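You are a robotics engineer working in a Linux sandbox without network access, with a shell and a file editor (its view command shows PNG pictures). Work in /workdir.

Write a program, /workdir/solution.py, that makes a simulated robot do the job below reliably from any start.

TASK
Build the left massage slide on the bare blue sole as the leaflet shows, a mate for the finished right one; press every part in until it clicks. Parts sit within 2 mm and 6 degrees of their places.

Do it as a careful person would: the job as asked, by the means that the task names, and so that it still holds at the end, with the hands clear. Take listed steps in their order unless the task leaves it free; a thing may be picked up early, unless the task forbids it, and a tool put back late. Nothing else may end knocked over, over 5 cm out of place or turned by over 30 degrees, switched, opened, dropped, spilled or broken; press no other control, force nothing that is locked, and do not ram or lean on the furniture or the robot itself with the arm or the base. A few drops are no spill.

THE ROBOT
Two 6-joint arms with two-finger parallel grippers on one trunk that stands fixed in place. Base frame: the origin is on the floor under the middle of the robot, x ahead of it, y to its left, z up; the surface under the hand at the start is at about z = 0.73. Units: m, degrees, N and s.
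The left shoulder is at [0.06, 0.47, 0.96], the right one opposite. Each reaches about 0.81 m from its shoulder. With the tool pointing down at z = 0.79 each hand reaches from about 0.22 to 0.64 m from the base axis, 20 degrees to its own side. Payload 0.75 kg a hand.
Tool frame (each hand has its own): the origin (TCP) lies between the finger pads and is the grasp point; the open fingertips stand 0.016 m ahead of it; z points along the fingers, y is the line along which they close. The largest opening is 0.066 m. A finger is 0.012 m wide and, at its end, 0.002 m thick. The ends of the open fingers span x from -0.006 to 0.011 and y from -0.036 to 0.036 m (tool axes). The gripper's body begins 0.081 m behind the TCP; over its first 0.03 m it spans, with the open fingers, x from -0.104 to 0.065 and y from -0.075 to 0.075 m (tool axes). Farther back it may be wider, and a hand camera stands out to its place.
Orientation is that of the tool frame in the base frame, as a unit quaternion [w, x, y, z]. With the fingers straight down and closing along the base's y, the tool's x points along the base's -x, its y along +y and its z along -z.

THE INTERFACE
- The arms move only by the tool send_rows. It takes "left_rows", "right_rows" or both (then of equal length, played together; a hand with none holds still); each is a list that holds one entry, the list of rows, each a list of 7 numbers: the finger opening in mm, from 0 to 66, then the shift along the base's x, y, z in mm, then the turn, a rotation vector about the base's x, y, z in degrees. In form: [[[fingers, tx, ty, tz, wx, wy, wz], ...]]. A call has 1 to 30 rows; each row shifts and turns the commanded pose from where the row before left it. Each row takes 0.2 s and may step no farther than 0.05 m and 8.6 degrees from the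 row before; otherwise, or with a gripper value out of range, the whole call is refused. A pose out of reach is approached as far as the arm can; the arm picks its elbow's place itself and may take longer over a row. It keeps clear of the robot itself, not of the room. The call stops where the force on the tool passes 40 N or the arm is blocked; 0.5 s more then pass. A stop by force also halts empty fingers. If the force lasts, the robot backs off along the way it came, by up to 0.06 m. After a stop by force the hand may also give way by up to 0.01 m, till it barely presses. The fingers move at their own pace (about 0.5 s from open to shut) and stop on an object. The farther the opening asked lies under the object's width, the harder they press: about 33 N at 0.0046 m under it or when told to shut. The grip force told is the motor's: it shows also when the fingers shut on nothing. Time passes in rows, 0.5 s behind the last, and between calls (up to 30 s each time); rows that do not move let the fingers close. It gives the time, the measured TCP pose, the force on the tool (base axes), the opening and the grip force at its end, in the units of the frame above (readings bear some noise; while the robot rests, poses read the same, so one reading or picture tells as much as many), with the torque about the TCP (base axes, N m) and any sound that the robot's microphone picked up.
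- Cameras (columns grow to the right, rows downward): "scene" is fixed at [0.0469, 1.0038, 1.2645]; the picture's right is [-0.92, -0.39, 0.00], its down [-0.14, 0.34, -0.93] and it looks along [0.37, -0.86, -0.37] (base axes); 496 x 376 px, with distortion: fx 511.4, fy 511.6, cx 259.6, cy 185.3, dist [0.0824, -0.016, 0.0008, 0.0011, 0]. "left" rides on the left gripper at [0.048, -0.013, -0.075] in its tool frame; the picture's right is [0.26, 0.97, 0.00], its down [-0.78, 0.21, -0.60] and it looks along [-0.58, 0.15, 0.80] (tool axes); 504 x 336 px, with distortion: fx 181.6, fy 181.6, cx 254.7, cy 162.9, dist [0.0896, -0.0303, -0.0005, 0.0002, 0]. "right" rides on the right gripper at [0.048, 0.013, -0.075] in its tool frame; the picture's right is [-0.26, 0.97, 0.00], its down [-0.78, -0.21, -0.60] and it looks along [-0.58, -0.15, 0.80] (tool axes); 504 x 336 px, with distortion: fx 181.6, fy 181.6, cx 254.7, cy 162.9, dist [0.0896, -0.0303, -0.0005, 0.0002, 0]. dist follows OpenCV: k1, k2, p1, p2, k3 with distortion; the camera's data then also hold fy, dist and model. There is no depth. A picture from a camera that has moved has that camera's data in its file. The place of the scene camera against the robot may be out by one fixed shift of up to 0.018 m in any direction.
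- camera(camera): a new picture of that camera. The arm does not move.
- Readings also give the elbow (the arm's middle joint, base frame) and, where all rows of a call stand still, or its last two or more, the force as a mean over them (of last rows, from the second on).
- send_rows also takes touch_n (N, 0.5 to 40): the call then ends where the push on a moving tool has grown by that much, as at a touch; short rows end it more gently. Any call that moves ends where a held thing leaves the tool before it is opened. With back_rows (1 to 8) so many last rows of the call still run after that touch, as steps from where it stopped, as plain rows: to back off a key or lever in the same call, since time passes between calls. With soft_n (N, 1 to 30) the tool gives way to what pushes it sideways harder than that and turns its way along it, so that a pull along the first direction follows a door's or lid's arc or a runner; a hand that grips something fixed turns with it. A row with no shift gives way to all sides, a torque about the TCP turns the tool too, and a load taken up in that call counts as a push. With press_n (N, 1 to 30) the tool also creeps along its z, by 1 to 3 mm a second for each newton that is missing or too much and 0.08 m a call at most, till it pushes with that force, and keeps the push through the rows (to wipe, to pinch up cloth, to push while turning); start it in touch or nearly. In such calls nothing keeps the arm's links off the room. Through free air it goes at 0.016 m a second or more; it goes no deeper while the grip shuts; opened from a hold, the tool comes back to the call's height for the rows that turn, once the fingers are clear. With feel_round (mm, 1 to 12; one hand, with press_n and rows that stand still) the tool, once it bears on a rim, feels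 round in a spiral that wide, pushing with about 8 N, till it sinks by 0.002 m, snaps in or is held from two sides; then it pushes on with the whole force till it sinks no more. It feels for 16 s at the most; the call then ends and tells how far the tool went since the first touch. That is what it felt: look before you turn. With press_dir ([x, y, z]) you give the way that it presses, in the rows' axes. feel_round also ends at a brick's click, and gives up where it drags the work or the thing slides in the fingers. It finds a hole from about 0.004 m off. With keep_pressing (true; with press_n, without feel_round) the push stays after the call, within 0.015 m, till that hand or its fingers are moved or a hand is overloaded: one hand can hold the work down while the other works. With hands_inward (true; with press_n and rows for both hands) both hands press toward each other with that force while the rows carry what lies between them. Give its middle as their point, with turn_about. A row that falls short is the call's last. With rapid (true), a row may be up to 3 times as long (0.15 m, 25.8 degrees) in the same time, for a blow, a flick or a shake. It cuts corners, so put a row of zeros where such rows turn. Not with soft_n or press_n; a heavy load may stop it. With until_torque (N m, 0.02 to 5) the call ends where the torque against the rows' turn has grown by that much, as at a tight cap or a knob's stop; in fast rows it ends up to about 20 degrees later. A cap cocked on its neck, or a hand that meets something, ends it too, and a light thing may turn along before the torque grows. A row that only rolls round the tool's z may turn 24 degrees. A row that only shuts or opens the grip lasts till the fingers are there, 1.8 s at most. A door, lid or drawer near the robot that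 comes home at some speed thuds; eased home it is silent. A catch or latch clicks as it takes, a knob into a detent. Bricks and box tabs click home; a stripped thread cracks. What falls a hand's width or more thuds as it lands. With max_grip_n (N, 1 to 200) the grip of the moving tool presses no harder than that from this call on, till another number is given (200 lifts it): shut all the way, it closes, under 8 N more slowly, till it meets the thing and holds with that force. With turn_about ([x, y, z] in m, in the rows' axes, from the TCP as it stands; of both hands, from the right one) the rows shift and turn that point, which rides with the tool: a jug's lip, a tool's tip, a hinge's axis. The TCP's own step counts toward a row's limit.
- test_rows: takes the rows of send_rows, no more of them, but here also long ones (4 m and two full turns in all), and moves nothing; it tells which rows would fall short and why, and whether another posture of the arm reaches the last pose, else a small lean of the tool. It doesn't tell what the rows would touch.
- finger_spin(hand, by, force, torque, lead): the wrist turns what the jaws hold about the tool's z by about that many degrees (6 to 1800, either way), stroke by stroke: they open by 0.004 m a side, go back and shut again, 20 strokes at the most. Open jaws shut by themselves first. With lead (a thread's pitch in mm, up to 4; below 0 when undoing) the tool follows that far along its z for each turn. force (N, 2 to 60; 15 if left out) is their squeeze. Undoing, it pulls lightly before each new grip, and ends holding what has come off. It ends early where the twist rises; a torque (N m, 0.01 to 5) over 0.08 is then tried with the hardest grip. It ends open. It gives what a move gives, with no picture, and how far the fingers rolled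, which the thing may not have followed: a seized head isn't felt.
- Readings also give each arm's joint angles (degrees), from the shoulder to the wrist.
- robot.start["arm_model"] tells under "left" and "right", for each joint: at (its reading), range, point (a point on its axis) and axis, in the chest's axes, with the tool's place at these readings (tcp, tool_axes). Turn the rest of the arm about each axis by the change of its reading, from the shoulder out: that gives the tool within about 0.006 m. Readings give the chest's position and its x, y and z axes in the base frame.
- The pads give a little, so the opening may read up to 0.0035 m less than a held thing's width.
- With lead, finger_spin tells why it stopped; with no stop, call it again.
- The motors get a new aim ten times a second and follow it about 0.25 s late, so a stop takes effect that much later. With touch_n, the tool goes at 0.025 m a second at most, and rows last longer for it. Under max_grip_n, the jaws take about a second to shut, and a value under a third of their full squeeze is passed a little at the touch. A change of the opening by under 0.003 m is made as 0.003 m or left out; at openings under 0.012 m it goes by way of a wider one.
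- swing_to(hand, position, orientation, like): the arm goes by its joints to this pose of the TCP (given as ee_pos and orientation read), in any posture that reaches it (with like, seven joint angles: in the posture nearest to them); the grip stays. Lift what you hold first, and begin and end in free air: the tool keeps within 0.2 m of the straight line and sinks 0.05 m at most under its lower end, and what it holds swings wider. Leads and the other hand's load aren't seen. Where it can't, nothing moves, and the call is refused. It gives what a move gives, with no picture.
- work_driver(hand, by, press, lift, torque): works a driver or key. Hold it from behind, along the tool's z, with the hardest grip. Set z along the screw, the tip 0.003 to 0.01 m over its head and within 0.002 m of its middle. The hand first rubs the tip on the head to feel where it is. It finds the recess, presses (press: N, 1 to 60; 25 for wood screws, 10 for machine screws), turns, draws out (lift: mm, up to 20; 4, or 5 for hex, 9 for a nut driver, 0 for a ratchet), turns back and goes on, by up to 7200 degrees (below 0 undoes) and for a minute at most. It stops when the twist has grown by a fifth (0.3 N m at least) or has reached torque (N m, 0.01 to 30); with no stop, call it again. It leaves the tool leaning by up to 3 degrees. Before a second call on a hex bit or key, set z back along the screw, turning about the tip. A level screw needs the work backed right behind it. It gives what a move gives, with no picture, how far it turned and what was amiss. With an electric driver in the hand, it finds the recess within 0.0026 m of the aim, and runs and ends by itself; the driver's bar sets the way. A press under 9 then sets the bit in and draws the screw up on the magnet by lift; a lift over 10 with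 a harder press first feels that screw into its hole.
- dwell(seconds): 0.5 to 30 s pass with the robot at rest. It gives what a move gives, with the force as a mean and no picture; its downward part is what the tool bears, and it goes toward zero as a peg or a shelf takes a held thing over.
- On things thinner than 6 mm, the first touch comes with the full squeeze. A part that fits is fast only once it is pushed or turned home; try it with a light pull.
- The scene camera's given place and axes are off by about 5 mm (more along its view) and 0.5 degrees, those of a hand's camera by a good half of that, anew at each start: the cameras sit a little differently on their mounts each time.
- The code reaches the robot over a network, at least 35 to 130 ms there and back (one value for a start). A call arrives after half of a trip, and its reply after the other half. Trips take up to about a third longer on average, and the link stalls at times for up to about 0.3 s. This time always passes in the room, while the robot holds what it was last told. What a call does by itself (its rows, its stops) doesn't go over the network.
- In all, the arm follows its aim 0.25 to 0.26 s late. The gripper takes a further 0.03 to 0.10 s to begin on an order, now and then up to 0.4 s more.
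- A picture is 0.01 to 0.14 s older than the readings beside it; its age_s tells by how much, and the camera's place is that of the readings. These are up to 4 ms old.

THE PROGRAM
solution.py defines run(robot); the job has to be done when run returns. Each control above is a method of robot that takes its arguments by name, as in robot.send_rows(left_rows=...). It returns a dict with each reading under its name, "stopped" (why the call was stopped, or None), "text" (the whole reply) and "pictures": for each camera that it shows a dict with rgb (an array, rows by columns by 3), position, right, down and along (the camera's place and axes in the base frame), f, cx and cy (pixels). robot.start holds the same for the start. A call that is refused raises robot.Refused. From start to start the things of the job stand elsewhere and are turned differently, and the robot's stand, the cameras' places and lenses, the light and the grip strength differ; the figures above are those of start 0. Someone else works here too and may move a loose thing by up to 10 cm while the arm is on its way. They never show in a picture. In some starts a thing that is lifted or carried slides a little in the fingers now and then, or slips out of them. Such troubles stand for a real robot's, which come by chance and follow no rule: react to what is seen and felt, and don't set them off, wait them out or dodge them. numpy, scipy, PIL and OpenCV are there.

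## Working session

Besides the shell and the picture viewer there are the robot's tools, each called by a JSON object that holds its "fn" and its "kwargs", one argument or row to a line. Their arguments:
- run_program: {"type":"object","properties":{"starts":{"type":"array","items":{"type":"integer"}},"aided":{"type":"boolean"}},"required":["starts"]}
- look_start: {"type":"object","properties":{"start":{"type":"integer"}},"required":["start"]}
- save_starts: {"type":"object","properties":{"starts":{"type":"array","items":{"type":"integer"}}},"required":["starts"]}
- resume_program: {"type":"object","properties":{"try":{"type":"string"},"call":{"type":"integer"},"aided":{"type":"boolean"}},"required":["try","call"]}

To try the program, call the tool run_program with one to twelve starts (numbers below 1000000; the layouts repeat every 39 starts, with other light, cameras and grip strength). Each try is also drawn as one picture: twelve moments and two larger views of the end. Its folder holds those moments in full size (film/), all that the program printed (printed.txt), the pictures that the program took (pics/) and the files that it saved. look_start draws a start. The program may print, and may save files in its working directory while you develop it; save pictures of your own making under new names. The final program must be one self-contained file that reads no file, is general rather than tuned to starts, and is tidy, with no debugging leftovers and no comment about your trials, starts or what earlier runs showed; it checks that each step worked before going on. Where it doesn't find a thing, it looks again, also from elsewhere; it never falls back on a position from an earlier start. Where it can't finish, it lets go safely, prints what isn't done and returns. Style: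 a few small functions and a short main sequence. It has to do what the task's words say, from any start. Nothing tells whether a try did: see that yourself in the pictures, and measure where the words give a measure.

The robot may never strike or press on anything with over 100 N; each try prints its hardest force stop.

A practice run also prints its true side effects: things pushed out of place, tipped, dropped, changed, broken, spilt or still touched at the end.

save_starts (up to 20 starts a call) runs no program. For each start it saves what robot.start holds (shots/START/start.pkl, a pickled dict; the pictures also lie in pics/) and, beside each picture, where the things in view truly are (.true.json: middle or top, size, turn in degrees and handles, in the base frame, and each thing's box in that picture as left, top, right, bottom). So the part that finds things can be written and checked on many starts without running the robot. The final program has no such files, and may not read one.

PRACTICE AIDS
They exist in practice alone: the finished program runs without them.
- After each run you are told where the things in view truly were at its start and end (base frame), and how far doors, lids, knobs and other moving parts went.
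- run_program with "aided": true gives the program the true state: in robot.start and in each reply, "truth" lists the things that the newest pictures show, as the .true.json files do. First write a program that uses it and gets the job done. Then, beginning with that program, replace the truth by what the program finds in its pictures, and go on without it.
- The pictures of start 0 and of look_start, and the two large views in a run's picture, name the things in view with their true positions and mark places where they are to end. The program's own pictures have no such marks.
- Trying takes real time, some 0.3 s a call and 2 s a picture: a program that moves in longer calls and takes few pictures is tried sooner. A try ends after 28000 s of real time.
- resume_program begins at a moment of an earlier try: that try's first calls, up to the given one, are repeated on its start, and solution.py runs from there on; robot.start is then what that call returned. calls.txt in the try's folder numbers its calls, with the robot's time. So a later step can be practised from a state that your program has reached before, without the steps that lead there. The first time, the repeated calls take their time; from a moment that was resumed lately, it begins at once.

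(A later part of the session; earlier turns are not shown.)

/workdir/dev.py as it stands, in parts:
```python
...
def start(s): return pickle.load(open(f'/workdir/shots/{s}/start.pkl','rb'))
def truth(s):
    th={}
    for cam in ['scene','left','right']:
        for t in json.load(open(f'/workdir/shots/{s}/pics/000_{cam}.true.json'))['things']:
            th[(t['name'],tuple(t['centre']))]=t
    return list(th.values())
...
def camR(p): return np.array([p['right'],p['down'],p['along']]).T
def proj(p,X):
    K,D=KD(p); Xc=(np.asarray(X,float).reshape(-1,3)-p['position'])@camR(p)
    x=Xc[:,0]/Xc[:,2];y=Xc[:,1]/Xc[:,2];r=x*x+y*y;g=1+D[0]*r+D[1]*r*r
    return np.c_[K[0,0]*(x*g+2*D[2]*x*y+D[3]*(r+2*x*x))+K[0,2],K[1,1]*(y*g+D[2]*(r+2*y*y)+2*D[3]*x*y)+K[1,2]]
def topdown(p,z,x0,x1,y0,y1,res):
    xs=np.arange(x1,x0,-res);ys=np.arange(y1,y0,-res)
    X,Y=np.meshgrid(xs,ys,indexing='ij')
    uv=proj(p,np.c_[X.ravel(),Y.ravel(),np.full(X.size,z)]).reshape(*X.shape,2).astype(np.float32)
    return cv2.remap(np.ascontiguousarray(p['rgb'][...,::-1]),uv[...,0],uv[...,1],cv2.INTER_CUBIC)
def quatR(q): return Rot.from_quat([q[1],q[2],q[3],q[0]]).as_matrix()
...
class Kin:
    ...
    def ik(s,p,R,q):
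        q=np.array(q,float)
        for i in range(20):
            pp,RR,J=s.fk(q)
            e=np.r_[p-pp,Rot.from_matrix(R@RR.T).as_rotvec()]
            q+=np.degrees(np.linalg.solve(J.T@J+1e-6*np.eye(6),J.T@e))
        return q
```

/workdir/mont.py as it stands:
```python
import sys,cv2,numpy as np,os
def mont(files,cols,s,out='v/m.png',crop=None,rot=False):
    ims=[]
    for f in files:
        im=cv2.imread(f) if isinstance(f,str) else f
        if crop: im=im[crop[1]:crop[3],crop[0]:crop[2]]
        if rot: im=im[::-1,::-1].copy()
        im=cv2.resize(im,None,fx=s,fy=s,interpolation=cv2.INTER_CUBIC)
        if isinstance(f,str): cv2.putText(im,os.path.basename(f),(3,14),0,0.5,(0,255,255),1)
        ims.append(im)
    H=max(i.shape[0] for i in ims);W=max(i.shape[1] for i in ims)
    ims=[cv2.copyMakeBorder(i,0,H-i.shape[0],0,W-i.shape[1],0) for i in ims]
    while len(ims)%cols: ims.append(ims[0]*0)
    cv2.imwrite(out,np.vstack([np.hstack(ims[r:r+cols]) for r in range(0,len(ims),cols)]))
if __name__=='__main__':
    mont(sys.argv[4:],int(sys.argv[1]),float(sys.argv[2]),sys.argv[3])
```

```bash
cd /workdir; python3 - <<'E'
from dev import *
np.set_printoptions(precision=2,suppress=True,linewidth=170)
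L=pickle.load(open('runs/005_start0/log.pkl','rb'))
print(L[0].keys(), L[0]['text'])
S=start(0);K={h:Kin(S['arm_model'][h]) for h in ('left','right')}
for r in L:
    if r['tag'] in('finger','strap'): continue
    h=r['hand'];k=K[h];q=k.at
    P0=S['pictures'][h];R0=quatR(S[h+'_orientation']);R0=k.R
    Rtc=R0.T@camR(P0);ttc=R0.T@(P0['position']-k.p)
    P=r['pictures'][h];Rm=Rot.from_matrix(camR(P)@Rtc.T).as_matrix();pm=P['position']-Rm@ttc
    qc=k.ik(*r['cmd'],q);qm=k.ik(pm,Rm,qc)
    print(r['tag'][:3],(pm-r['cmd'][0])*1000,'qc',qc,'qm-qc',qm-qc)
E
```

```text
dict_keys(['stopped', 'text', 'taken', 'pictures', 'tag', 'cmd', 'hand']) taken
sol [-2.7  -3.33  0.81] qc [41.28 44.97 58.62  0.03 76.45 41.23] qm-qc [-0.17 -0.95  1.61  0.26 -0.51 -0.27]
sol [-4.26 -2.56  1.64] qc [40.59 49.57 57.79  0.03 72.67 40.54] qm-qc [ 0.   -1.22  2.02  0.24 -0.69 -0.05]
sol [-5.98 -2.44  0.95] qc [45.33 53.76 54.23 -7.79 65.18 48.13] qm-qc [ 0.12 -1.41  2.53  0.38 -0.88 -0.38]
sol [-5.46 -4.5  -8.75] qc [36.42 45.52 71.86  0.03 62.65 36.37] qm-qc [-0.21  0.22  1.48  0.5  -0.69 -0.31]
sol [ -2.69  -6.33 -11.89] qc [ 43.48  41.52  78.97   5.92  45.29 -20.21] qm-qc [-0.62  1.25 -0.13  1.13  1.12 -1.4 ]
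sol [-0.22 -5.36 -0.55] qc [ 43.61  46.42  67.69  19.98  47.11 -47.69] qm-qc [-0.61 -0.03 -0.01  0.57  1.45 -0.57]
sol [-2.81 -1.26 -7.97] qc [ 40.72  35.27  87.16   0.05  57.57 100.64] qm-qc [ 0.5   0.74  0.42 -1.09 -0.49  0.66]
sol [-2.08 -0.5  -6.4 ] qc [ 36.86  29.17  93.79   0.05  57.02 116.78] qm-qc [ 0.5   1.   -0.32 -1.03  0.49  0.54]
sol [-2.88 -4.62 -2.1 ] qc [ 42.35  42.48  65.64 -12.81  55.5   38.06] qm-qc [-0.36 -0.79  1.76  0.66 -0.74 -0.49]
boa [-2.48  3.53 -2.68] qc [28.43 41.15 63.08 -6.13 61.95 23.61] qm-qc [-0.44 -0.51  1.37  0.78 -0.6  -0.15]
boa [-0.21  2.15  2.82] qc [28.43 45.53 66.93 -6.71 53.76 24.7 ] qm-qc [-0.39 -0.58  0.52  0.77 -0.12 -0.52]
boa [-2.54 -0.63  0.59] qc [34.41 48.74 66.95 -4.81 49.91 17.  ] qm-qc [ 0.01 -0.43  0.7   0.68 -0.3  -0.32]
boa [ -4.22   3.03 -13.18] qc [24.29 43.68 76.11 -5.23 51.24 27.2 ] qm-qc [-0.23  1.22  0.34  0.41 -0.25 -0.53]
boa [-3.98  3.26 -4.1 ] qc [ 33.57  59.26  49.9  -22.92  41.16  39.9 ] qm-qc [-0.22 -0.68  1.89  0.62 -0.7  -0.32]
boa [-3.04  4.2  -4.77] qc [ 34.12  64.82  43.64 -22.97  42.    40.21] qm-qc [-0.33 -0.82  2.42  0.39 -1.34 -0.18]
boa [ -6.09  -4.09 -15.93] qc [ 22.7   58.45  53.7  -12.27  39.48  23.16] qm-qc [ 0.36  1.15  0.6   0.68 -0.89 -0.26]
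boa [ -1.62   6.78 -12.07] qc [24.27 52.16 65.85 -2.98 37.14  6.19] qm-qc [-0.75  1.03  0.16  1.23 -0.07 -0.89]
boa [-3.83  2.35 -3.14] qc [33.33 54.09 61.57 -4.03 44.65 10.65] qm-qc [-0.2  -0.4   1.36  0.9  -0.57 -0.86]
boa [-1.85  3.48 -1.34] qc [36.07 57.97 51.27  0.02 70.81 26.01] qm-qc [-0.15 -0.9   2.08 -0.07 -1.27 -0.18]
boa [ -5.41   1.45 -14.82] qc [ 22.48  42.27  80.15  26.93  43.41 -65.02] qm-qc [-0.23  1.8  -0.47  0.72  1.18 -0.65]
boa [-3.77 -0.3  -2.41] qc [ 27.27  53.09  55.52 -10.37  69.48  80.7 ] qm-qc [ 0.33 -0.42  1.34 -0.45 -0.65  0.21]
ste [ -5.43   1.8  -16.24] qc [29.07 39.26 83.84 -5.09 37.29 12.54] qm-qc [-0.09  1.46  0.49  0.88 -0.52 -0.91]
ste [ -6.06   2.95 -17.69] qc [29.07 38.94 83.78 -5.05 37.67 12.48] qm-qc [-0.16  1.55  0.57  0.87 -0.39 -0.89]
ste [ -6.27   2.59 -17.3 ] qc [29.07 38.62 83.71 -5.   38.05 12.43] qm-qc [-0.12  1.49  0.59  0.86 -0.35 -0.78]
ste [ -6.28   2.84 -17.13] qc [29.07 38.31 83.64 -4.96 38.44 12.37] qm-qc [-0.14  1.44  0.64  0.86 -0.33 -0.75]
ste [ -6.26   2.77 -17.51] qc [29.07 38.   83.56 -4.92 38.83 12.32] qm-qc [-0.14  1.46  0.68  0.86 -0.42 -0.69]
ste [ -6.65   3.06 -18.14] qc [29.07 37.69 83.47 -4.88 39.22 12.26] qm-qc [-0.14  1.48  0.76  0.84 -0.4  -0.65]
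ste [ -6.46   2.95 -18.15] qc [29.07 37.39 83.38 -4.84 39.62 12.21] qm-qc [-0.15  1.51  0.71  0.85 -0.37 -0.66]
ste [ -6.66   3.05 -17.65] qc [29.07 37.08 83.28 -4.8  40.02 12.16] qm-qc [-0.14  1.4   0.8   0.85 -0.35 -0.65]
ste [ -6.15   2.79 -14.01] qc [29.07 37.39 83.38 -4.84 39.62 12.21] qm-qc [-0.15  1.07  0.64  0.89  0.01 -0.7 ]
ste [ -4.67   2.13 -10.27] qc [29.07 37.69 83.47 -4.88 39.22 12.26] qm-qc [-0.17  0.76  0.51  0.93 -0.01 -0.79]
ste [-3.25  1.23 -6.73] qc [29.07 38.   83.56 -4.92 38.83 12.32] qm-qc [-0.17  0.5   0.29  0.98  0.08 -0.82]
ste [-2.65  1.08 -3.63] qc [29.07 38.31 83.64 -4.96 38.44 12.37] qm-qc [-0.19  0.18  0.29  1.03  0.15 -0.91]
ste [-1.44  0.5  -0.3 ] qc [29.07 38.62 83.71 -5.   38.05 12.43] qm-qc [-0.21 -0.11  0.17  1.07  0.18 -0.95]
ste [-0.99 -0.29  1.68] qc [29.07 38.94 83.78 -5.05 37.67 12.48] qm-qc [-0.16 -0.32  0.22  1.06  0.04 -0.93]
ste [-0.58 -0.35  1.8 ] qc [29.07 39.26 83.84 -5.09 37.29 12.54] qm-qc [-0.19 -0.28  0.12  1.14  0.06 -1.03]
ste [-0.48 -0.39  1.51] qc [29.07 39.58 83.9  -5.14 36.91 12.59] qm-qc [-0.19 -0.24  0.11  1.16  0.02 -1.09]
ste [-3.6  -0.14 -1.41] qc [28.9  40.01 83.06 -4.99 37.3  12.3 ] qm-qc [-0.04 -0.28  0.79  1.02 -0.33 -0.79]
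ste [-3.29  0.73 -1.11] qc [28.73 40.45 82.21 -4.86 37.7  12.01] qm-qc [-0.11 -0.37  0.91  0.89 -0.43 -0.64]
ste [-3.86  0.57 -1.51] qc [28.56 40.89 81.35 -4.72 38.11 11.72] qm-qc [-0.05 -0.36  0.96  0.83 -0.39 -0.57]
ste [-3.43  0.56 -0.97] qc [28.4  41.34 80.48 -4.59 38.52 11.44] qm-qc [-0.08 -0.38  0.88  0.85 -0.33 -0.59]
ste [-3.7   0.36 -1.23] qc [28.24 41.79 79.6  -4.46 38.94 11.17] qm-qc [-0.04 -0.39  0.98  0.81 -0.44 -0.5 ]
ste [-3.38  0.46 -1.51] qc [28.07 42.24 78.7  -4.33 39.37 10.89] qm-qc [-0.07 -0.34  0.94  0.83 -0.47 -0.53]
ste [-3.85  1.08 -2.1 ] qc [27.91 42.71 77.79 -4.21 39.8  10.63] qm-qc [-0.11 -0.37  1.1   0.82 -0.53 -0.58]
ste [-4.05  0.34 -1.89] qc [27.76 43.18 76.88 -4.09 40.24 10.37] qm-qc [-0.02 -0.37  1.06  0.77 -0.48 -0.5 ]
ste [-1.05  0.45 -2.1 ] qc [27.91 42.71 77.79 -4.21 39.8  10.63] qm-qc [-0.19  0.12  0.16  0.89 -0.07 -0.77]
ste [-2.16  2.39 -7.21] qc [28.07 42.24 78.7  -4.33 39.37 10.89] qm-qc [-0.34  0.59  0.22  1.02 -0.03 -1.  ]
ste [ -2.19   3.74 -10.34] qc [28.24 41.79 79.6  -4.46 38.94 11.17] qm-qc [-0.49  0.94  0.19  1.17 -0.1  -1.06]
ste [ -2.84   3.66 -14.44] qc [28.4  41.34 80.48 -4.59 38.52 11.44] qm-qc [-0.44  1.48 -0.05  1.14  0.01 -0.99]
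ste [ -3.9    4.75 -15.95] qc [28.56 40.89 81.35 -4.72 38.11 11.72] qm-qc [-0.5   1.49  0.25  1.19 -0.13 -1.07]
ste [ -3.46   4.87 -15.91] qc [28.73 40.45 82.21 -4.86 37.7  12.01] qm-qc [-0.53  1.53  0.18  1.19 -0.13 -1.09]
ste [ -3.01   3.98 -15.22] qc [28.9  40.01 83.06 -4.99 37.3  12.3 ] qm-qc [-0.48  1.57 -0.01  1.21 -0.05 -1.1 ]
ste [ -2.94   4.9  -14.97] qc [29.07 39.58 83.9  -5.14 36.91 12.59] qm-qc [-0.58  1.5   0.08  1.27 -0.04 -1.25]
ste [ -4.38   2.48 -14.79] qc [28.76 39.34 84.36 -4.99 36.66 12.2 ] qm-qc [-0.24  1.44  0.17  1.06 -0.11 -0.78]
ste [ -5.21   1.73 -14.91] qc [28.45 39.11 84.82 -4.84 36.42 11.8 ] qm-qc [-0.11  1.42  0.25  0.95 -0.12 -0.67]
ste [ -5.22   1.61 -15.22] qc [28.14 38.88 85.26 -4.69 36.18 11.39] qm-qc [-0.09  1.47  0.22  0.9  -0.12 -0.67]
ste [ -5.43   1.76 -14.62] qc [27.82 38.65 85.7  -4.53 35.95 10.98] qm-qc [-0.1   1.37  0.29  0.94 -0.1  -0.75]
ste [ -4.87   1.07 -14.05] qc [27.51 38.43 86.14 -4.38 35.72 10.56] qm-qc [-0.05  1.41  0.09  0.89  0.01 -0.65]
ste [ -3.99   1.27 -13.43] qc [27.19 38.21 86.56 -4.21 35.49 10.14] qm-qc [-0.13  1.41 -0.02  0.97  0.02 -0.82]
ste [ -4.86   1.46 -13.94] qc [26.87 38.   86.98 -4.05 35.27  9.71] qm-qc [-0.1   1.38  0.16  0.92 -0.03 -0.71]
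ste [ -4.56   0.99 -13.65] qc [26.54 37.78 87.4  -3.88 35.05  9.28] qm-qc [-0.06  1.42 -0.    0.89  0.1  -0.64]
ste [ -4.54   3.98 -13.42] qc [26.87 38.   86.98 -4.05 35.27  9.71] qm-qc [-0.39  1.18  0.43  1.06 -0.13 -1.07]
ste [ -5.1    4.99 -13.16] qc [27.19 38.21 86.56 -4.21 35.49 10.14] qm-qc [-0.49  0.96  0.8   1.23 -0.38 -1.15]
ste [ -4.53   4.37 -10.58] qc [27.51 38.43 86.14 -4.38 35.72 10.56] qm-qc [-0.46  0.66  0.87  1.24 -0.47 -1.18]
ste [-4.74  3.71 -9.26] qc [27.82 38.65 85.7  -4.53 35.95 10.98] qm-qc [-0.38  0.48  0.94  1.21 -0.46 -1.07]
ste [-4.49  3.74 -7.37] qc [28.14 38.88 85.26 -4.69 36.18 11.39] qm-qc [-0.38  0.23  1.02  1.17 -0.46 -0.96]
ste [-4.17  4.14 -5.7 ] qc [28.45 39.11 84.82 -4.84 36.42 11.8 ] qm-qc [-0.45 -0.01  1.13  1.22 -0.49 -1.08]
ste [-3.13  4.09 -3.66] qc [28.76 39.34 84.36 -4.99 36.66 12.2 ] qm-qc [-0.49 -0.21  1.12  1.23 -0.56 -1.15]
ste [-2.24  3.3  -1.19] qc [29.07 39.58 83.9  -5.14 36.91 12.59] qm-qc [-0.45 -0.39  0.95  1.2  -0.44 -1.09]
```

```bash
cd /workdir; python3 - <<'E'
from dev import *
from mont import mont
L=pickle.load(open('runs/004_start0/log.pkl','rb'))
p=L[0]['pictures']['right']
im=topdown(p,0.75,0.36,0.54,-0.27,0.06,0.0002)
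cv2.imwrite('v/a.png',im)
# board layout from truth
import collections
acc=collections.defaultdict(list)
for s in range(39):
    T=truth(s); f=[t for t in T if t['name']=='flower charm'][0]
    P=np.array([t['centre'][:2] for t in T if 'stud' in t['name']]); c=P.mean(0)
    a=np.radians(f['yaw']-180);R=np.array([[np.cos(a),-np.sin(a)],[np.sin(a),np.cos(a)]])
    for t in T:
        if 'stud' in t['name'] or t['name'] in('flower charm','toe ridge','arch pad'):
            x=(np.array(t['centre'][:2])-c)@R*1000
            key=(t['name'],int(round(x[1]/50)) if 'stud' in t['name'] else 0)
            acc[key].append([*x,t['yaw']-f['yaw'],*t['foot_top_z']])
for k,v in sorted(acc.items()): print(k,len(v),np.round(np.mean(v,0),3),np.round(np.std(v,0),2))
E
```

```text
('arch pad', 0) 39 [99.915 30.047  0.     0.733  0.754] [0.35 0.44 0.   0.   0.  ]
('flower charm', 0) 39 [ -50.704 -100.016    0.       0.735    0.75 ] [0.59 0.42 0.   0.   0.  ]
('green massage stud', -1) 39 [ 50.033 -49.959   0.      0.733   0.753] [0.38 0.34 0.   0.   0.  ]
('green massage stud', 0) 39 [49.953  0.105  0.     0.733  0.753] [0.26 0.38 0.   0.   0.  ]
('green massage stud', 1) 39 [49.941 50.082  0.     0.733  0.753] [0.34 0.39 0.   0.   0.  ]
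('red massage stud', -1) 39 [-49.985 -50.08    0.      0.733   0.753] [0.35 0.35 0.   0.   0.  ]
('red massage stud', 0) 39 [-4.9961e+01 -3.3000e-02  0.0000e+00  7.3300e-01  7.5300e-01] [0.28 0.38 0.   0.   0.  ]
('red massage stud', 1) 39 [-50.027  49.929   0.      0.733   0.753] [0.35 0.35 0.   0.   0.  ]
('toe ridge', 0) 39 [ 85.178 -89.99    0.      0.733   0.752] [0.5 0.5 0.  0.  0. ]
('yellow massage stud', -1) 39 [  0.059 -50.029   0.      0.733   0.753] [0.31 0.23 0.   0.   0.  ]
('yellow massage stud', 0) 39 [ 0.025 -0.003  0.     0.733  0.753] [0.28 0.24 0.   0.   0.  ]
('yellow massage stud', 1) 39 [-3.8000e-02  4.9987e+01  0.0000e+00  7.3300e-01  7.5300e-01] [0.33 0.28 0.   0.   0.  ]
```

View /workdir/v/a.png

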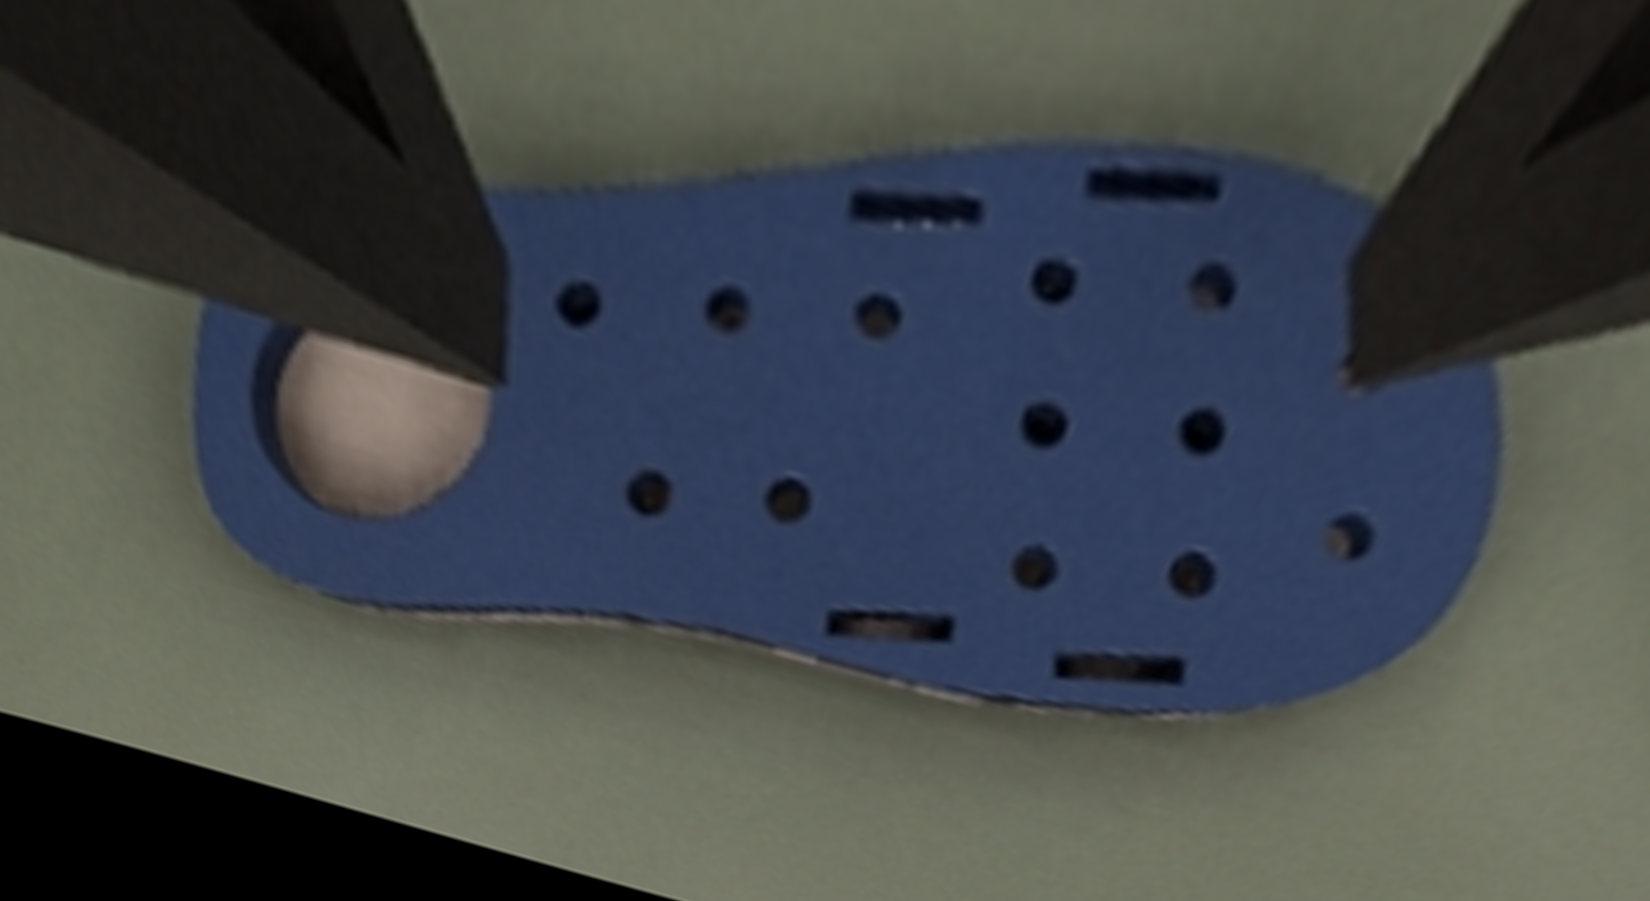

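```bash
cd /workdir; python3 - <<'E'
from dev import *
from mont import mont
np.set_printoptions(precision=2,suppress=True,linewidth=170)
for s in range(39):
    d=start(s);o=f'{s:2d} '
    for h in('left','right'):
        im=d['pictures'][h]['rgb'].astype(float)
        t=np.median(im[:90,120:380].reshape(-1,3),0)
        f=np.median((im[250:300,0:60] if h=='left' else im[250:300,450:500]).reshape(-1,3),0)
        o+=f"{h} {t} {np.log(t[[0,2]]/t[1])} fing {f} | "
    if s%2==0: print(o)
mont([f'shots/{s}/pics/000_left.png' for s in range(1,21)],4,1,'v/a.png')
L=pickle.load(open('runs/005_start0/log.pkl','rb'))
F=[r for r in L if r['tag']=='finger']
g=lambda r:(255*(r['pictures'][r['hand']]['rgb'][...,::-1]/255.)**0.6).astype(np.uint8)
mont([g(F[i]) for i in (0,1,8,9)],2,2,'v/b.png')
E
```

```text
 0 left [125. 125. 101.] [ 0.   -0.21] fing [36. 30. 25.] | right [122. 126. 107.] [-0.03 -0.16] fing [31. 27. 24.] | 
 2 left [170. 174. 151.] [-0.02 -0.14] fing [39. 36. 33.] | right [134. 146. 128.] [-0.09 -0.13] fing [38. 36. 33.] | 
 4 left [153. 169. 137.] [-0.1  -0.21] fing [31. 30. 25.] | right [143. 159. 128.] [-0.11 -0.22] fing [37. 35. 30.] | 
 6 left [123. 142. 119.] [-0.14 -0.18] fing [31. 31. 27.] | right [123. 136. 114.] [-0.1  -0.18] fing [35. 33. 30.] | 
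 8 left [154. 163. 144.] [-0.06 -0.12] fing [11. 11. 10.] | right [144. 164. 148.] [-0.13 -0.1 ] fing [29. 30. 29.] | 
10 left [150. 140.  96.] [ 0.07 -0.38] fing [42. 42. 37.] | right [153. 175. 154.] [-0.13 -0.13] fing [47. 47. 44.] | 
12 left [125. 137. 115.] [-0.09 -0.18] fing [36. 33. 29.] | right [117. 130. 113.] [-0.11 -0.14] fing [31. 29. 26.] | 
14 left [143. 139. 116.] [ 0.03 -0.18] fing [32. 31. 27.] | right [141. 153. 130.] [-0.08 -0.16] fing [34. 32. 28.] | 
16 left [112. 123. 104.] [-0.09 -0.17] fing [32. 30. 26.] | right [127. 140. 116.] [-0.1  -0.19] fing [41. 39. 33.] | 
18 left [116. 133. 114.] [-0.14 -0.15] fing [29. 29. 26.] | right [149. 161. 135.] [-0.08 -0.18] fing [41. 39. 34.] | 
20 left [129. 146. 134.] [-0.12 -0.09] fing [28. 29. 27.] | right [150. 175. 166.] [-0.15 -0.05] fing [35. 37. 37.] | 
22 left [146. 164. 138.] [-0.12 -0.17] fing [32. 32. 28.] | right [121. 136. 114.] [-0.12 -0.18] fing [30. 30. 26.] | 
24 left [120. 128. 116.] [-0.06 -0.1 ] fing [27. 26. 25.] | right [122. 139. 127.] [-0.13 -0.09] fing [27. 27. 26.] | 
26 left [106. 120. 103.] [-0.12 -0.15] fing [24. 24. 21.] | right [120. 135. 118.] [-0.12 -0.13] fing [23. 23. 21.] | 
28 left [169. 195. 170.] [-0.14 -0.14] fing [41. 43. 40.] | right [155. 172. 145.] [-0.1  -0.17] fing [43. 42. 38.] | 
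30 left [128. 145. 129.] [-0.12 -0.12] fing [27. 27. 25.] | right [111. 127. 112.] [-0.13 -0.13] fing [29. 30. 27.] | 
32 left [130. 143. 122.] [-0.1  -0.16] fing [27. 26. 23.] | right [146. 157. 130.] [-0.07 -0.19] fing [30. 29. 25.] | 
34 left [143. 129.  90.] [ 0.1  -0.36] fing [29. 32. 29.] | right [136. 159. 139.] [-0.16 -0.13] fing [34. 35. 32.] | 
36 left [162. 163. 145.] [-0.01 -0.12] fing [39. 37. 34.] | right [144. 165. 145.] [-0.14 -0.13] fing [35. 36. 35.] | 
38 left [162. 158. 134.] [ 0.03 -0.16] fing [41. 38. 34.] | right [195. 204. 173.] [-0.05 -0.16] fing [50. 44. 38.] | 
```

View /workdir/v/a.png

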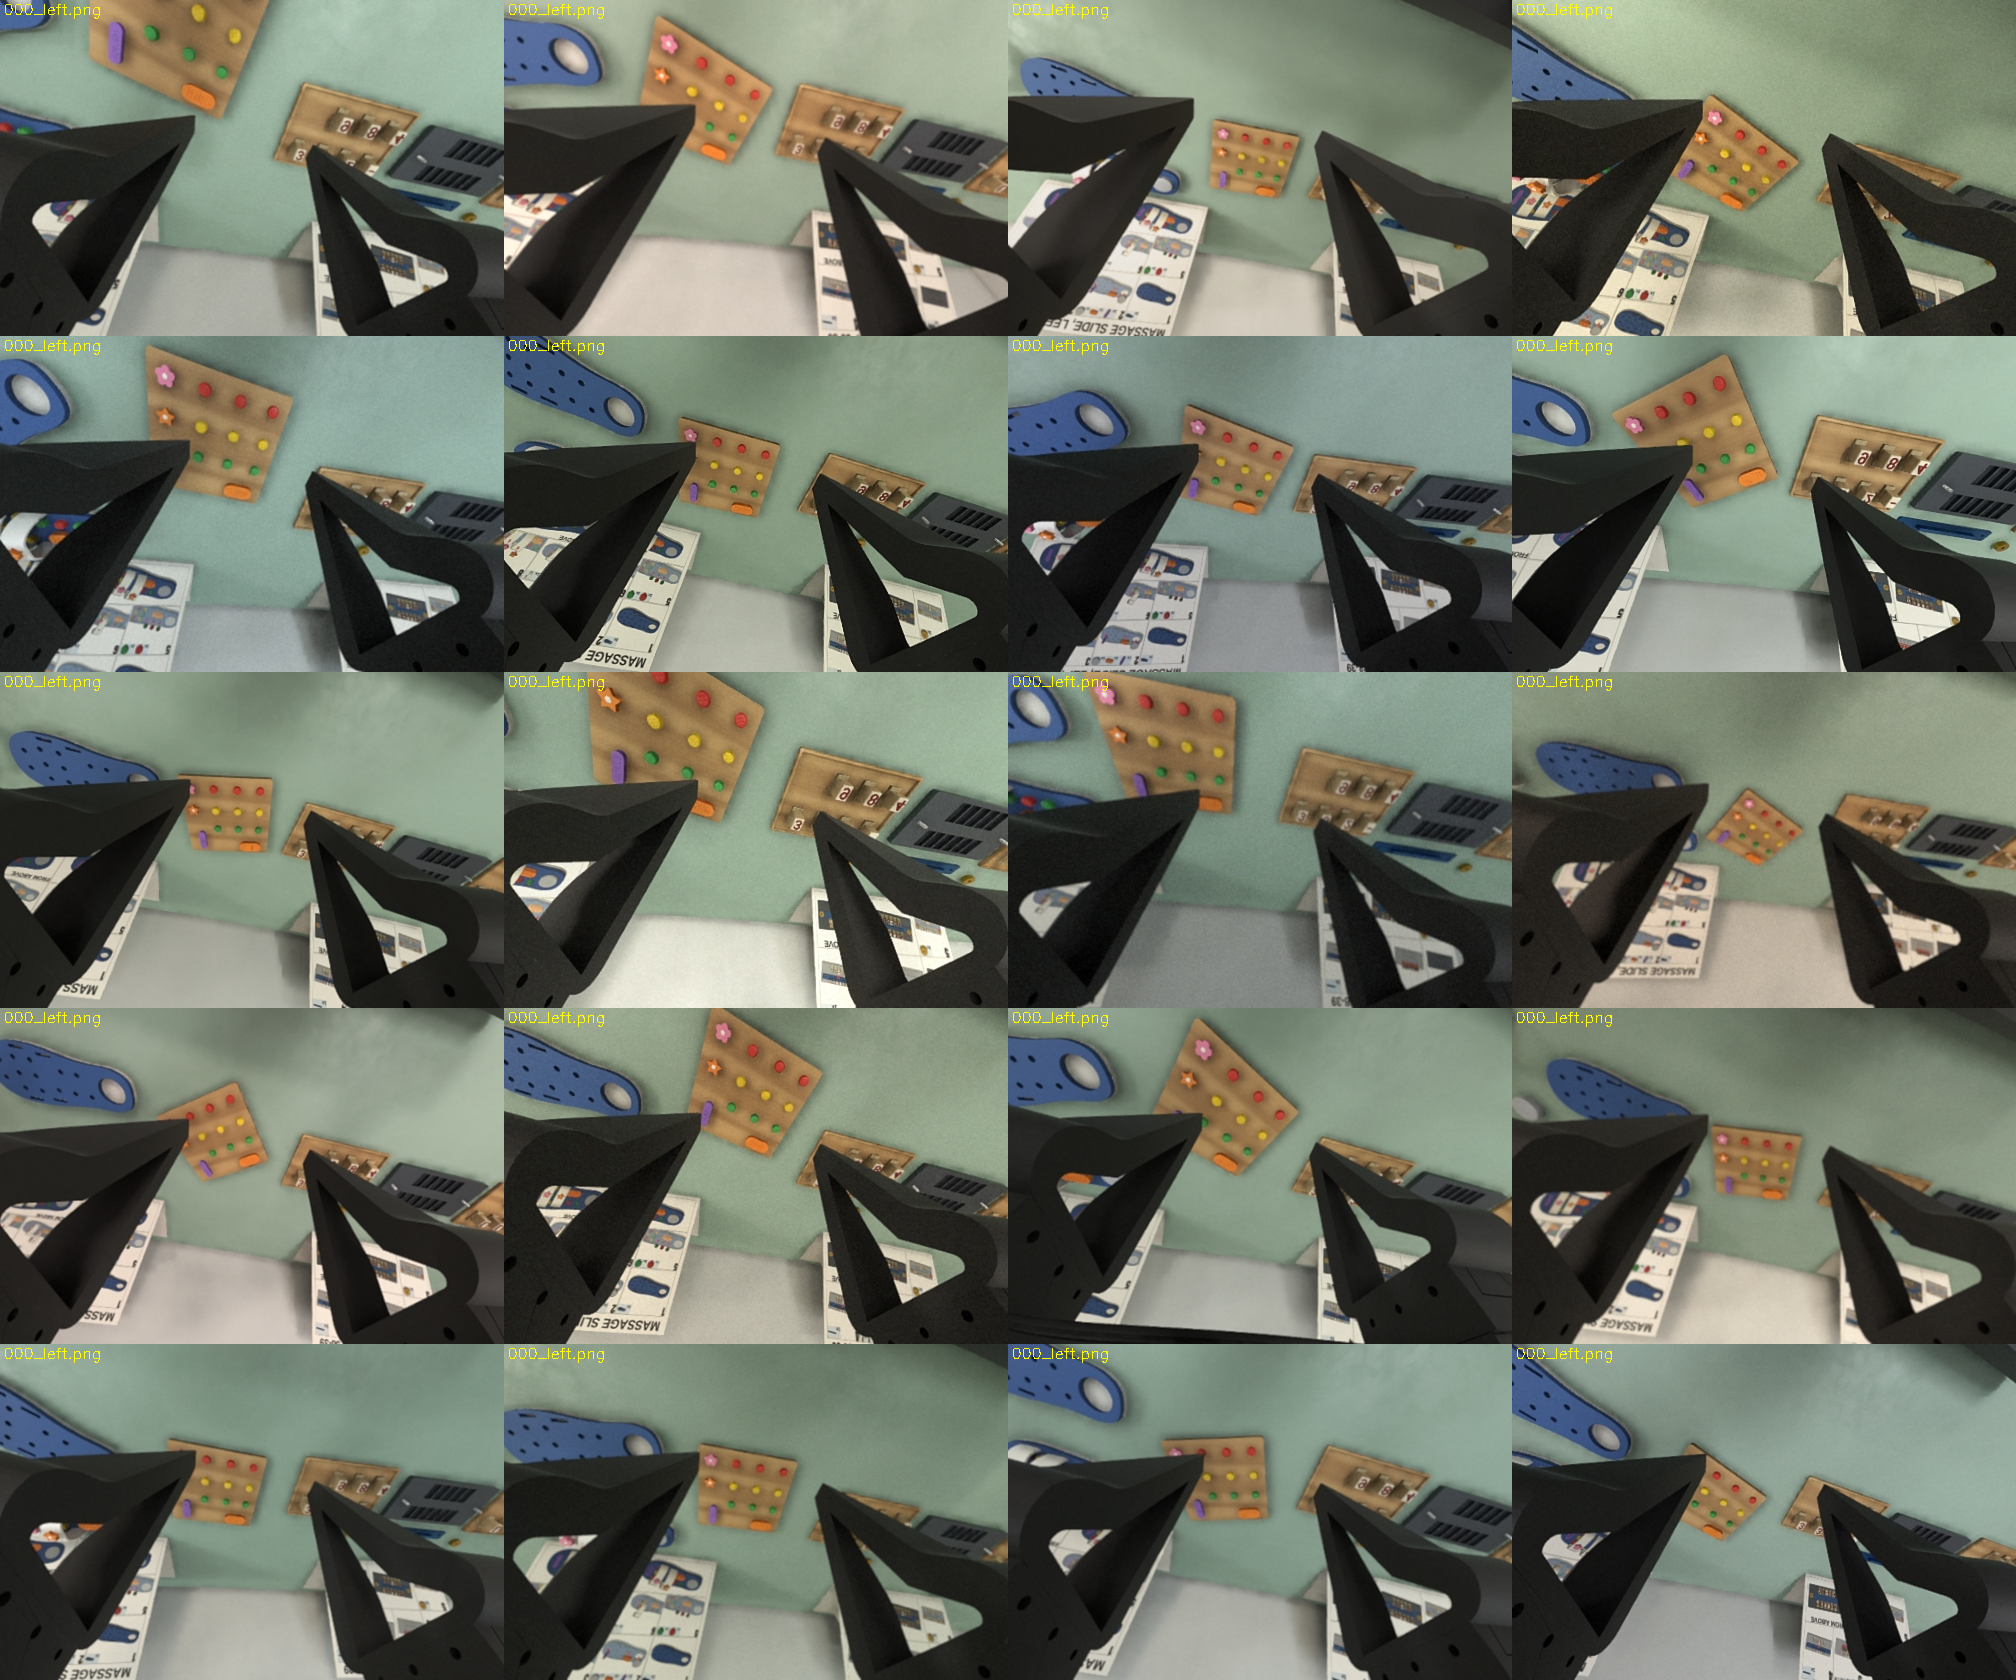

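View /workdir/v/b.png

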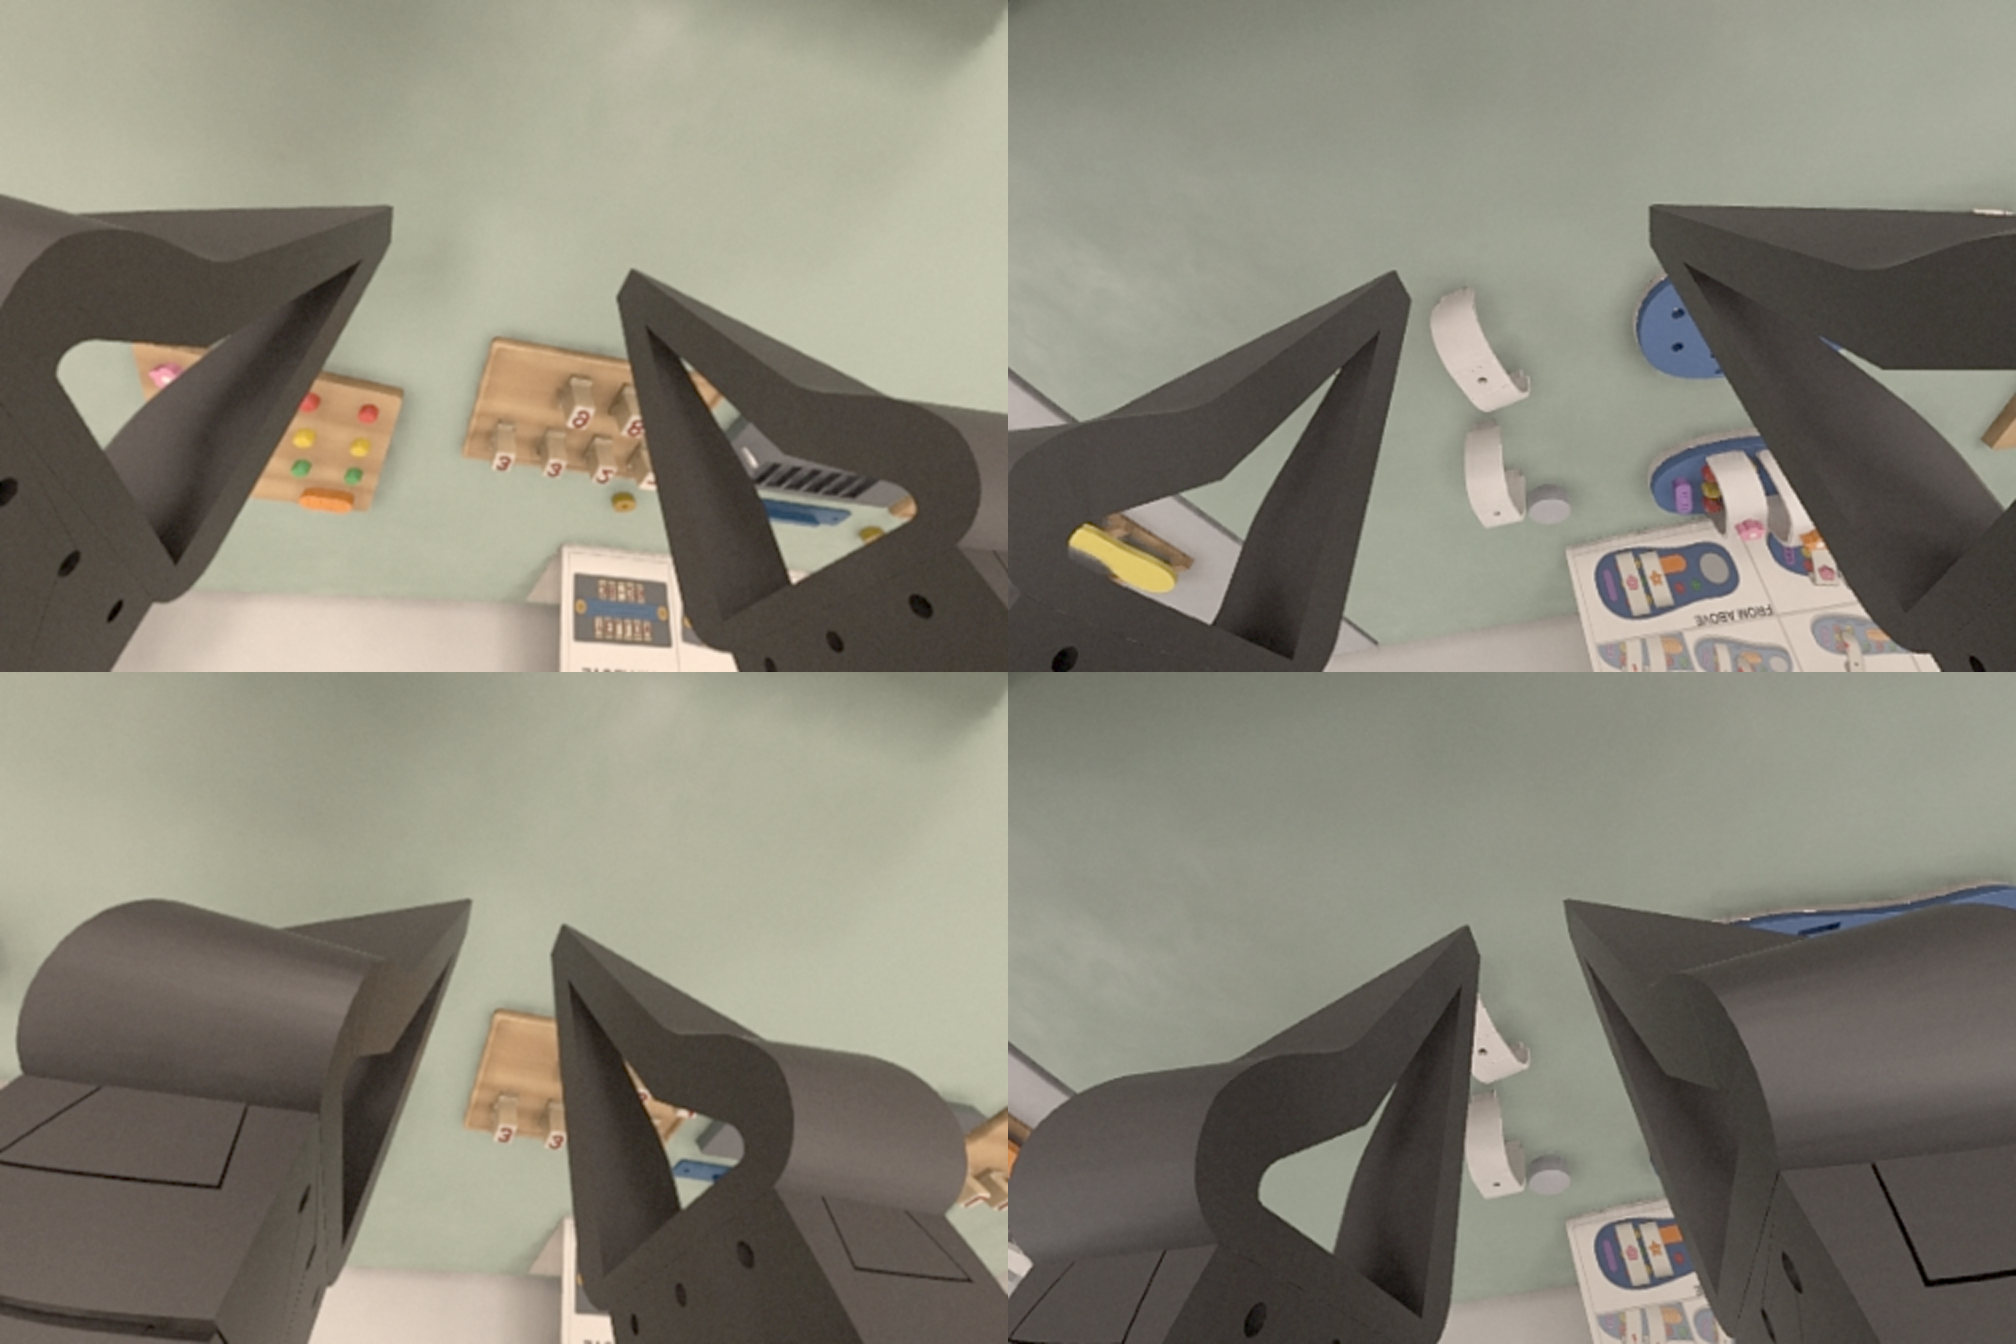

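```bash
cd /workdir; python3 - <<'E'
from dev import *
np.set_printoptions(precision=2,suppress=True,linewidth=170)
S=start(0)
# mean mounts
for h in('left','right'):
    ts=[];Rs=[]
    for s in range(39):
        d=start(s);p=d['pictures'][h];R=np.array(d['arm_model'][h]['tool_axes']).T
        ts.append(R.T@(p['position']-d[h+'_ee_pos'])*1000);Rs.append(R.T@camR(p))
    print(h,np.mean(ts,0),np.std(ts,0),Rot.from_matrix(np.array(Rs)).mean().as_matrix().round(4).tolist(),Rot.from_matrix(np.array(Rs)).mean().as_euler('ZYX',degrees=True))
def cam(h):
    p=dict(S['pictures'][h]);R=np.array(S['arm_model'][h]['tool_axes']).T
    p['position']=R.T@(p['position']-S[h+'_ee_pos'])*1000
    for k in('right','down','along'):p[k]=R.T@p[k]
    return p
from scipy.optimize import least_squares
def tri(obs):
    f=lambda X:np.concatenate([proj(cam(h),[X[0],sg*(X[1]+g/2),X[2]])[0]-np.array(uv)/2 for h,sg,g,uv in obs])
    r=least_squares(f,[0,0,0]);print(r.x,r.fun)
tri([('left',-1,66,(391,206)),('left',1,66,(632,269)),('left',-1,25,(470,228)),('left',1,25,(563,253))])
tri([('left',-1,66,(391,243)),('left',1,66,(617,298)),('left',1,25,(552,286))])
tri([('right',-1,66,(387,270)),('right',1,66,(642,205)),('right',-1,25,(460,253)),('right',1,25,(557,228))])
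tri([('right',-1,66,(402,298)),('right',1,66,(642,243)),('right',-1,25,(472,286))])
tri([('left',-1,66,(180,590)),('left',1,66,(700,640)),('left',1,25,(592,630)),('left',-1,25,(332,612))])
tri([('left',1,66,(647,326)),('left',-1,66,(362,260)),('left',1,25,(569,306))])
tri([('left',1,66,(787,425)),('left',1,25,(650,430))])
tri([('left',1,66,(800,388)),('left',-1,66,(215,262)),('left',1,25,(675,360))])
tri([('left',1,66,(978,480)),('left',1,25,(793,455))])
E
```

```text
left [ 48.26 -12.81 -75.24] [0.58 0.35 0.45] [[0.2558, -0.7758, -0.5767], [0.9667, 0.2054, 0.1525], [0.0001, -0.5966, 0.8026]] [ 75.18  -0.01 -36.62]
right [ 47.93  12.89 -73.74] [0.87 0.7  0.44] [[-0.2562, -0.7757, -0.5767], [0.9666, -0.2054, -0.153], [0.0002, -0.5967, 0.8025]] [104.84  -0.01 -36.63]
[ 8.89  1.28 20.22] [ 0.58  1.   -0.01 -0.41 -0.15  0.09  1.08 -0.46]
[-0.89  0.76 18.67] [-0.22  1.03 -0.04  0.13  0.33 -1.23]
[ 3.68  4.62 29.53] [ 0.29 -0.06 -5.16  1.48 -5.37  0.94  1.12 -0.49]
[-9.98  6.11 33.73] [ 1.5   0.64 -3.3   0.76 -5.45  0.14]
[-26.71   9.5  -54.04] [ 1.39  3.4   0.45  0.45  1.05 -0.65 -0.51 -2.87]
[3.31 2.36 0.37] [-0.11 -0.79  0.73  0.26  1.05  0.85]
[ 13.79   4.61 -41.14] [-1.53  7.81  1.47 -7.55]
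[ 17.96   9.79 -32.87] [-0.4  -0.79  1.11  0.69  2.35  0.62]
[ 26.23   7.33 -54.41] [-0.42  2.41  0.43 -2.24]
```

```bash
cd /workdir; cat > vis.py <<'E'
import numpy as np, cv2
from scipy.spatial.transform import Rotation

# ---------------------------------------------------------------- poses (4x4, mm and degrees)
def pose(p=(0, 0, 0), turn=(0, 0, 0)):
    T = np.eye(4)
    T[:3, :3] = cv2.Rodrigues(np.radians(np.array(turn, float)))[0]
    T[:3, 3] = p
    return T
def flat(x, y, z, yaw=0):
    return pose((x, y, z), (0, 0, yaw))
def turn_of(T):
    return Rotation.from_matrix(T[:3, :3]).as_rotvec(degrees=True)
def yaw_of(T):
    return np.degrees(np.arctan2(T[1, 0], T[0, 0]))
def carry(T, points):
    return np.asarray(points, float) @ T[:3, :3].T + T[:3, 3]
inv = np.linalg.inv

def ring(r, x=0, y=0, n=32):
    a = np.linspace(0, 2 * np.pi, n, endpoint=False)
    return np.c_[x + r * np.cos(a), y + r * np.sin(a)]
def prism(outline, z0, z1):
    return np.vstack([np.c_[outline, np.full(len(outline), z)] for z in (z0, z1)])

COLOURS = dict(table=(120, 134, 116), wood=(163, 120, 72), red=(190, 52, 50), yellow=(192, 157, 39),
               green=(43, 125, 50), orange=(197, 110, 39), purple=(115, 58, 154), pink=(206, 110, 154),
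               blue=(48, 73, 127), white=(192, 188, 182), grey=(134, 136, 148), dark=(32, 32, 30))

def tint(rgb):
    log = np.log(np.asarray(rgb, np.float32) + 8)
    return np.stack([log[..., 0] - log[..., 1], log[..., 2] - log[..., 1], 0.25 * log.max(-1)], -1)

class View:
    def __init__(self, picture):
        self.lens = picture
        rgb = picture['rgb'].astype(np.float32)
        t = tint(rgb)
        table = (abs(t[..., 0] + 0.13) < 0.11) & (abs(t[..., 1] + 0.14) < 0.12) & (rgb[..., 1] > 75)
        if table.sum() > 2000:
            rgb *= COLOURS['table'] / np.median(rgb[table], axis=0)
        self.rgb = rgb
        far = ((tint(cv2.GaussianBlur(rgb, (0, 0), 0.5))[:, :, None] - tint(list(COLOURS.values()))) ** 2).sum(-1) ** 0.5
        like = np.exp((far.min(-1, keepdims=True) - far) / 0.02)
        like /= like.sum(-1, keepdims=True)
        self.share = {name: np.ascontiguousarray(like[..., i]) for i, name in enumerate(COLOURS)}
    def pixels(self, X):
        c = self.lens
        k1, k2, p1, p2, k3 = c['dist']
        x, y = np.clip(X[..., :2] / np.maximum(X[..., 2:], 1), -1.6, 1.6).T
        r = x * x + y * y
        s = np.minimum(r, 3)
        g = 1 + s * (k1 + s * (k2 + s * k3))
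        return np.stack([c['f'] * (x * g + 2 * p1 * x * y + p2 * (r + 2 * x * x)) + c['cx'],
                         c['fy'] * (y * g + p1 * (r + 2 * y * y) + 2 * p2 * x * y) + c['cy']]).T

def sample(image, uv, outside=0):
    uv = uv.astype(np.float32)
    return cv2.remap(image, uv[..., 0], uv[..., 1], cv2.INTER_LINEAR, borderValue=outside)

def along(loop, step):
    """Evenly spaced points on a closed polygon, and a point a little farther on for each."""
    loop = np.vstack([loop, loop[:1]])
    s = np.r_[0, np.cumsum(np.linalg.norm(np.diff(loop, axis=0), axis=1))]
    at = np.arange(step / 2, s[-1], step)
    return [np.c_[tuple(np.interp(at + d, s, c) for c in loop.T)] for d in (0, 0.02)]

def rim(view, T, piece):
    uv = view.pixels(carry(T, piece)).astype(np.float32)
    return piece[cv2.convexHull(uv, returnPoints=False)[:, 0]]

def paint(view, image, T, loop, value):
    uv = view.pixels(carry(T, along(loop, 1.0)[0]))
    cv2.fillPoly(image, [np.round(uv * 16).astype(np.int32)], value, shift=4)

def find_edges(view, uv, normal, colour, hole, reach):
    t = np.arange(-reach - 2.5, reach + 2.6, 0.5)
    line = uv[:, None] + normal[:, None] * t[:, None]
    rgb, share = sample(view.rgb, line), sample(view.share[colour], line)
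    if hole:
        bright = rgb[..., 2] * share
        share = share * np.clip((rgb[..., 2] / (np.percentile(bright, 80, axis=1)[:, None] + 1) - 0.55) / 0.3, 0, 1)
    drop = (share[:, 1:-9] + share[:, 2:-8] + share[:, 3:-7] - share[:, 7:-3] - share[:, 8:-2] - share[:, 9:-1]) / 3
    contrast = np.linalg.norm(rgb[:, 4:-6] - rgb[:, 6:-4], axis=2) / (rgb[:, 5:-5].max(2) + 20)
    best = np.argmax(np.where(drop > 0.4, drop * contrast, 0) * np.exp(-(t[5:-5] / reach) ** 2), axis=1)
    rows = np.arange(len(uv))
    near = rgb[rows[:, None], best[:, None] + np.arange(1, 10)]
    step = near[:, :2].mean(1) - near[:, -2:].mean(1)
    if hole:
        step = np.array([[-1.0, 0, 1]]).repeat(len(uv), 0)
    level = np.einsum('nkc,nc->nk', near, step)
    slope = np.maximum(-np.diff(level, axis=1), 0) ** 2 + 1e-9
    offset = t[best + 5] + slope @ np.arange(-1.75, 1.8, 0.5) / slope.sum(1)
    return offset, drop[rows, best] > 0.4
E
python3 - <<'E'
from dev import *
from vis import *
from mont import mont
import time
L=pickle.load(open('runs/005_start0/log.pkl','rb'))
pics=[r['pictures'][r['hand']] for r in L if r['tag'] in('sole','board','strap')]
pics=[pics[i] for i in (1,3,10,14,23,25,26,30)]+[start(s)['pictures'][h] for s in (5,7,11,12) for h in('left','right')]
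ims=[]
for p in pics:
    t=time.time();v=View(p);t=time.time()-t
    lab=np.argmax([v.share[k] for k in COLOURS],0)
    ims.append(np.array(list(COLOURS.values()),np.uint8)[lab][...,::-1].copy())
print(t)
mont(ims,4,1,'v/a.png')
E
```

```text
0.13541817665100098
```

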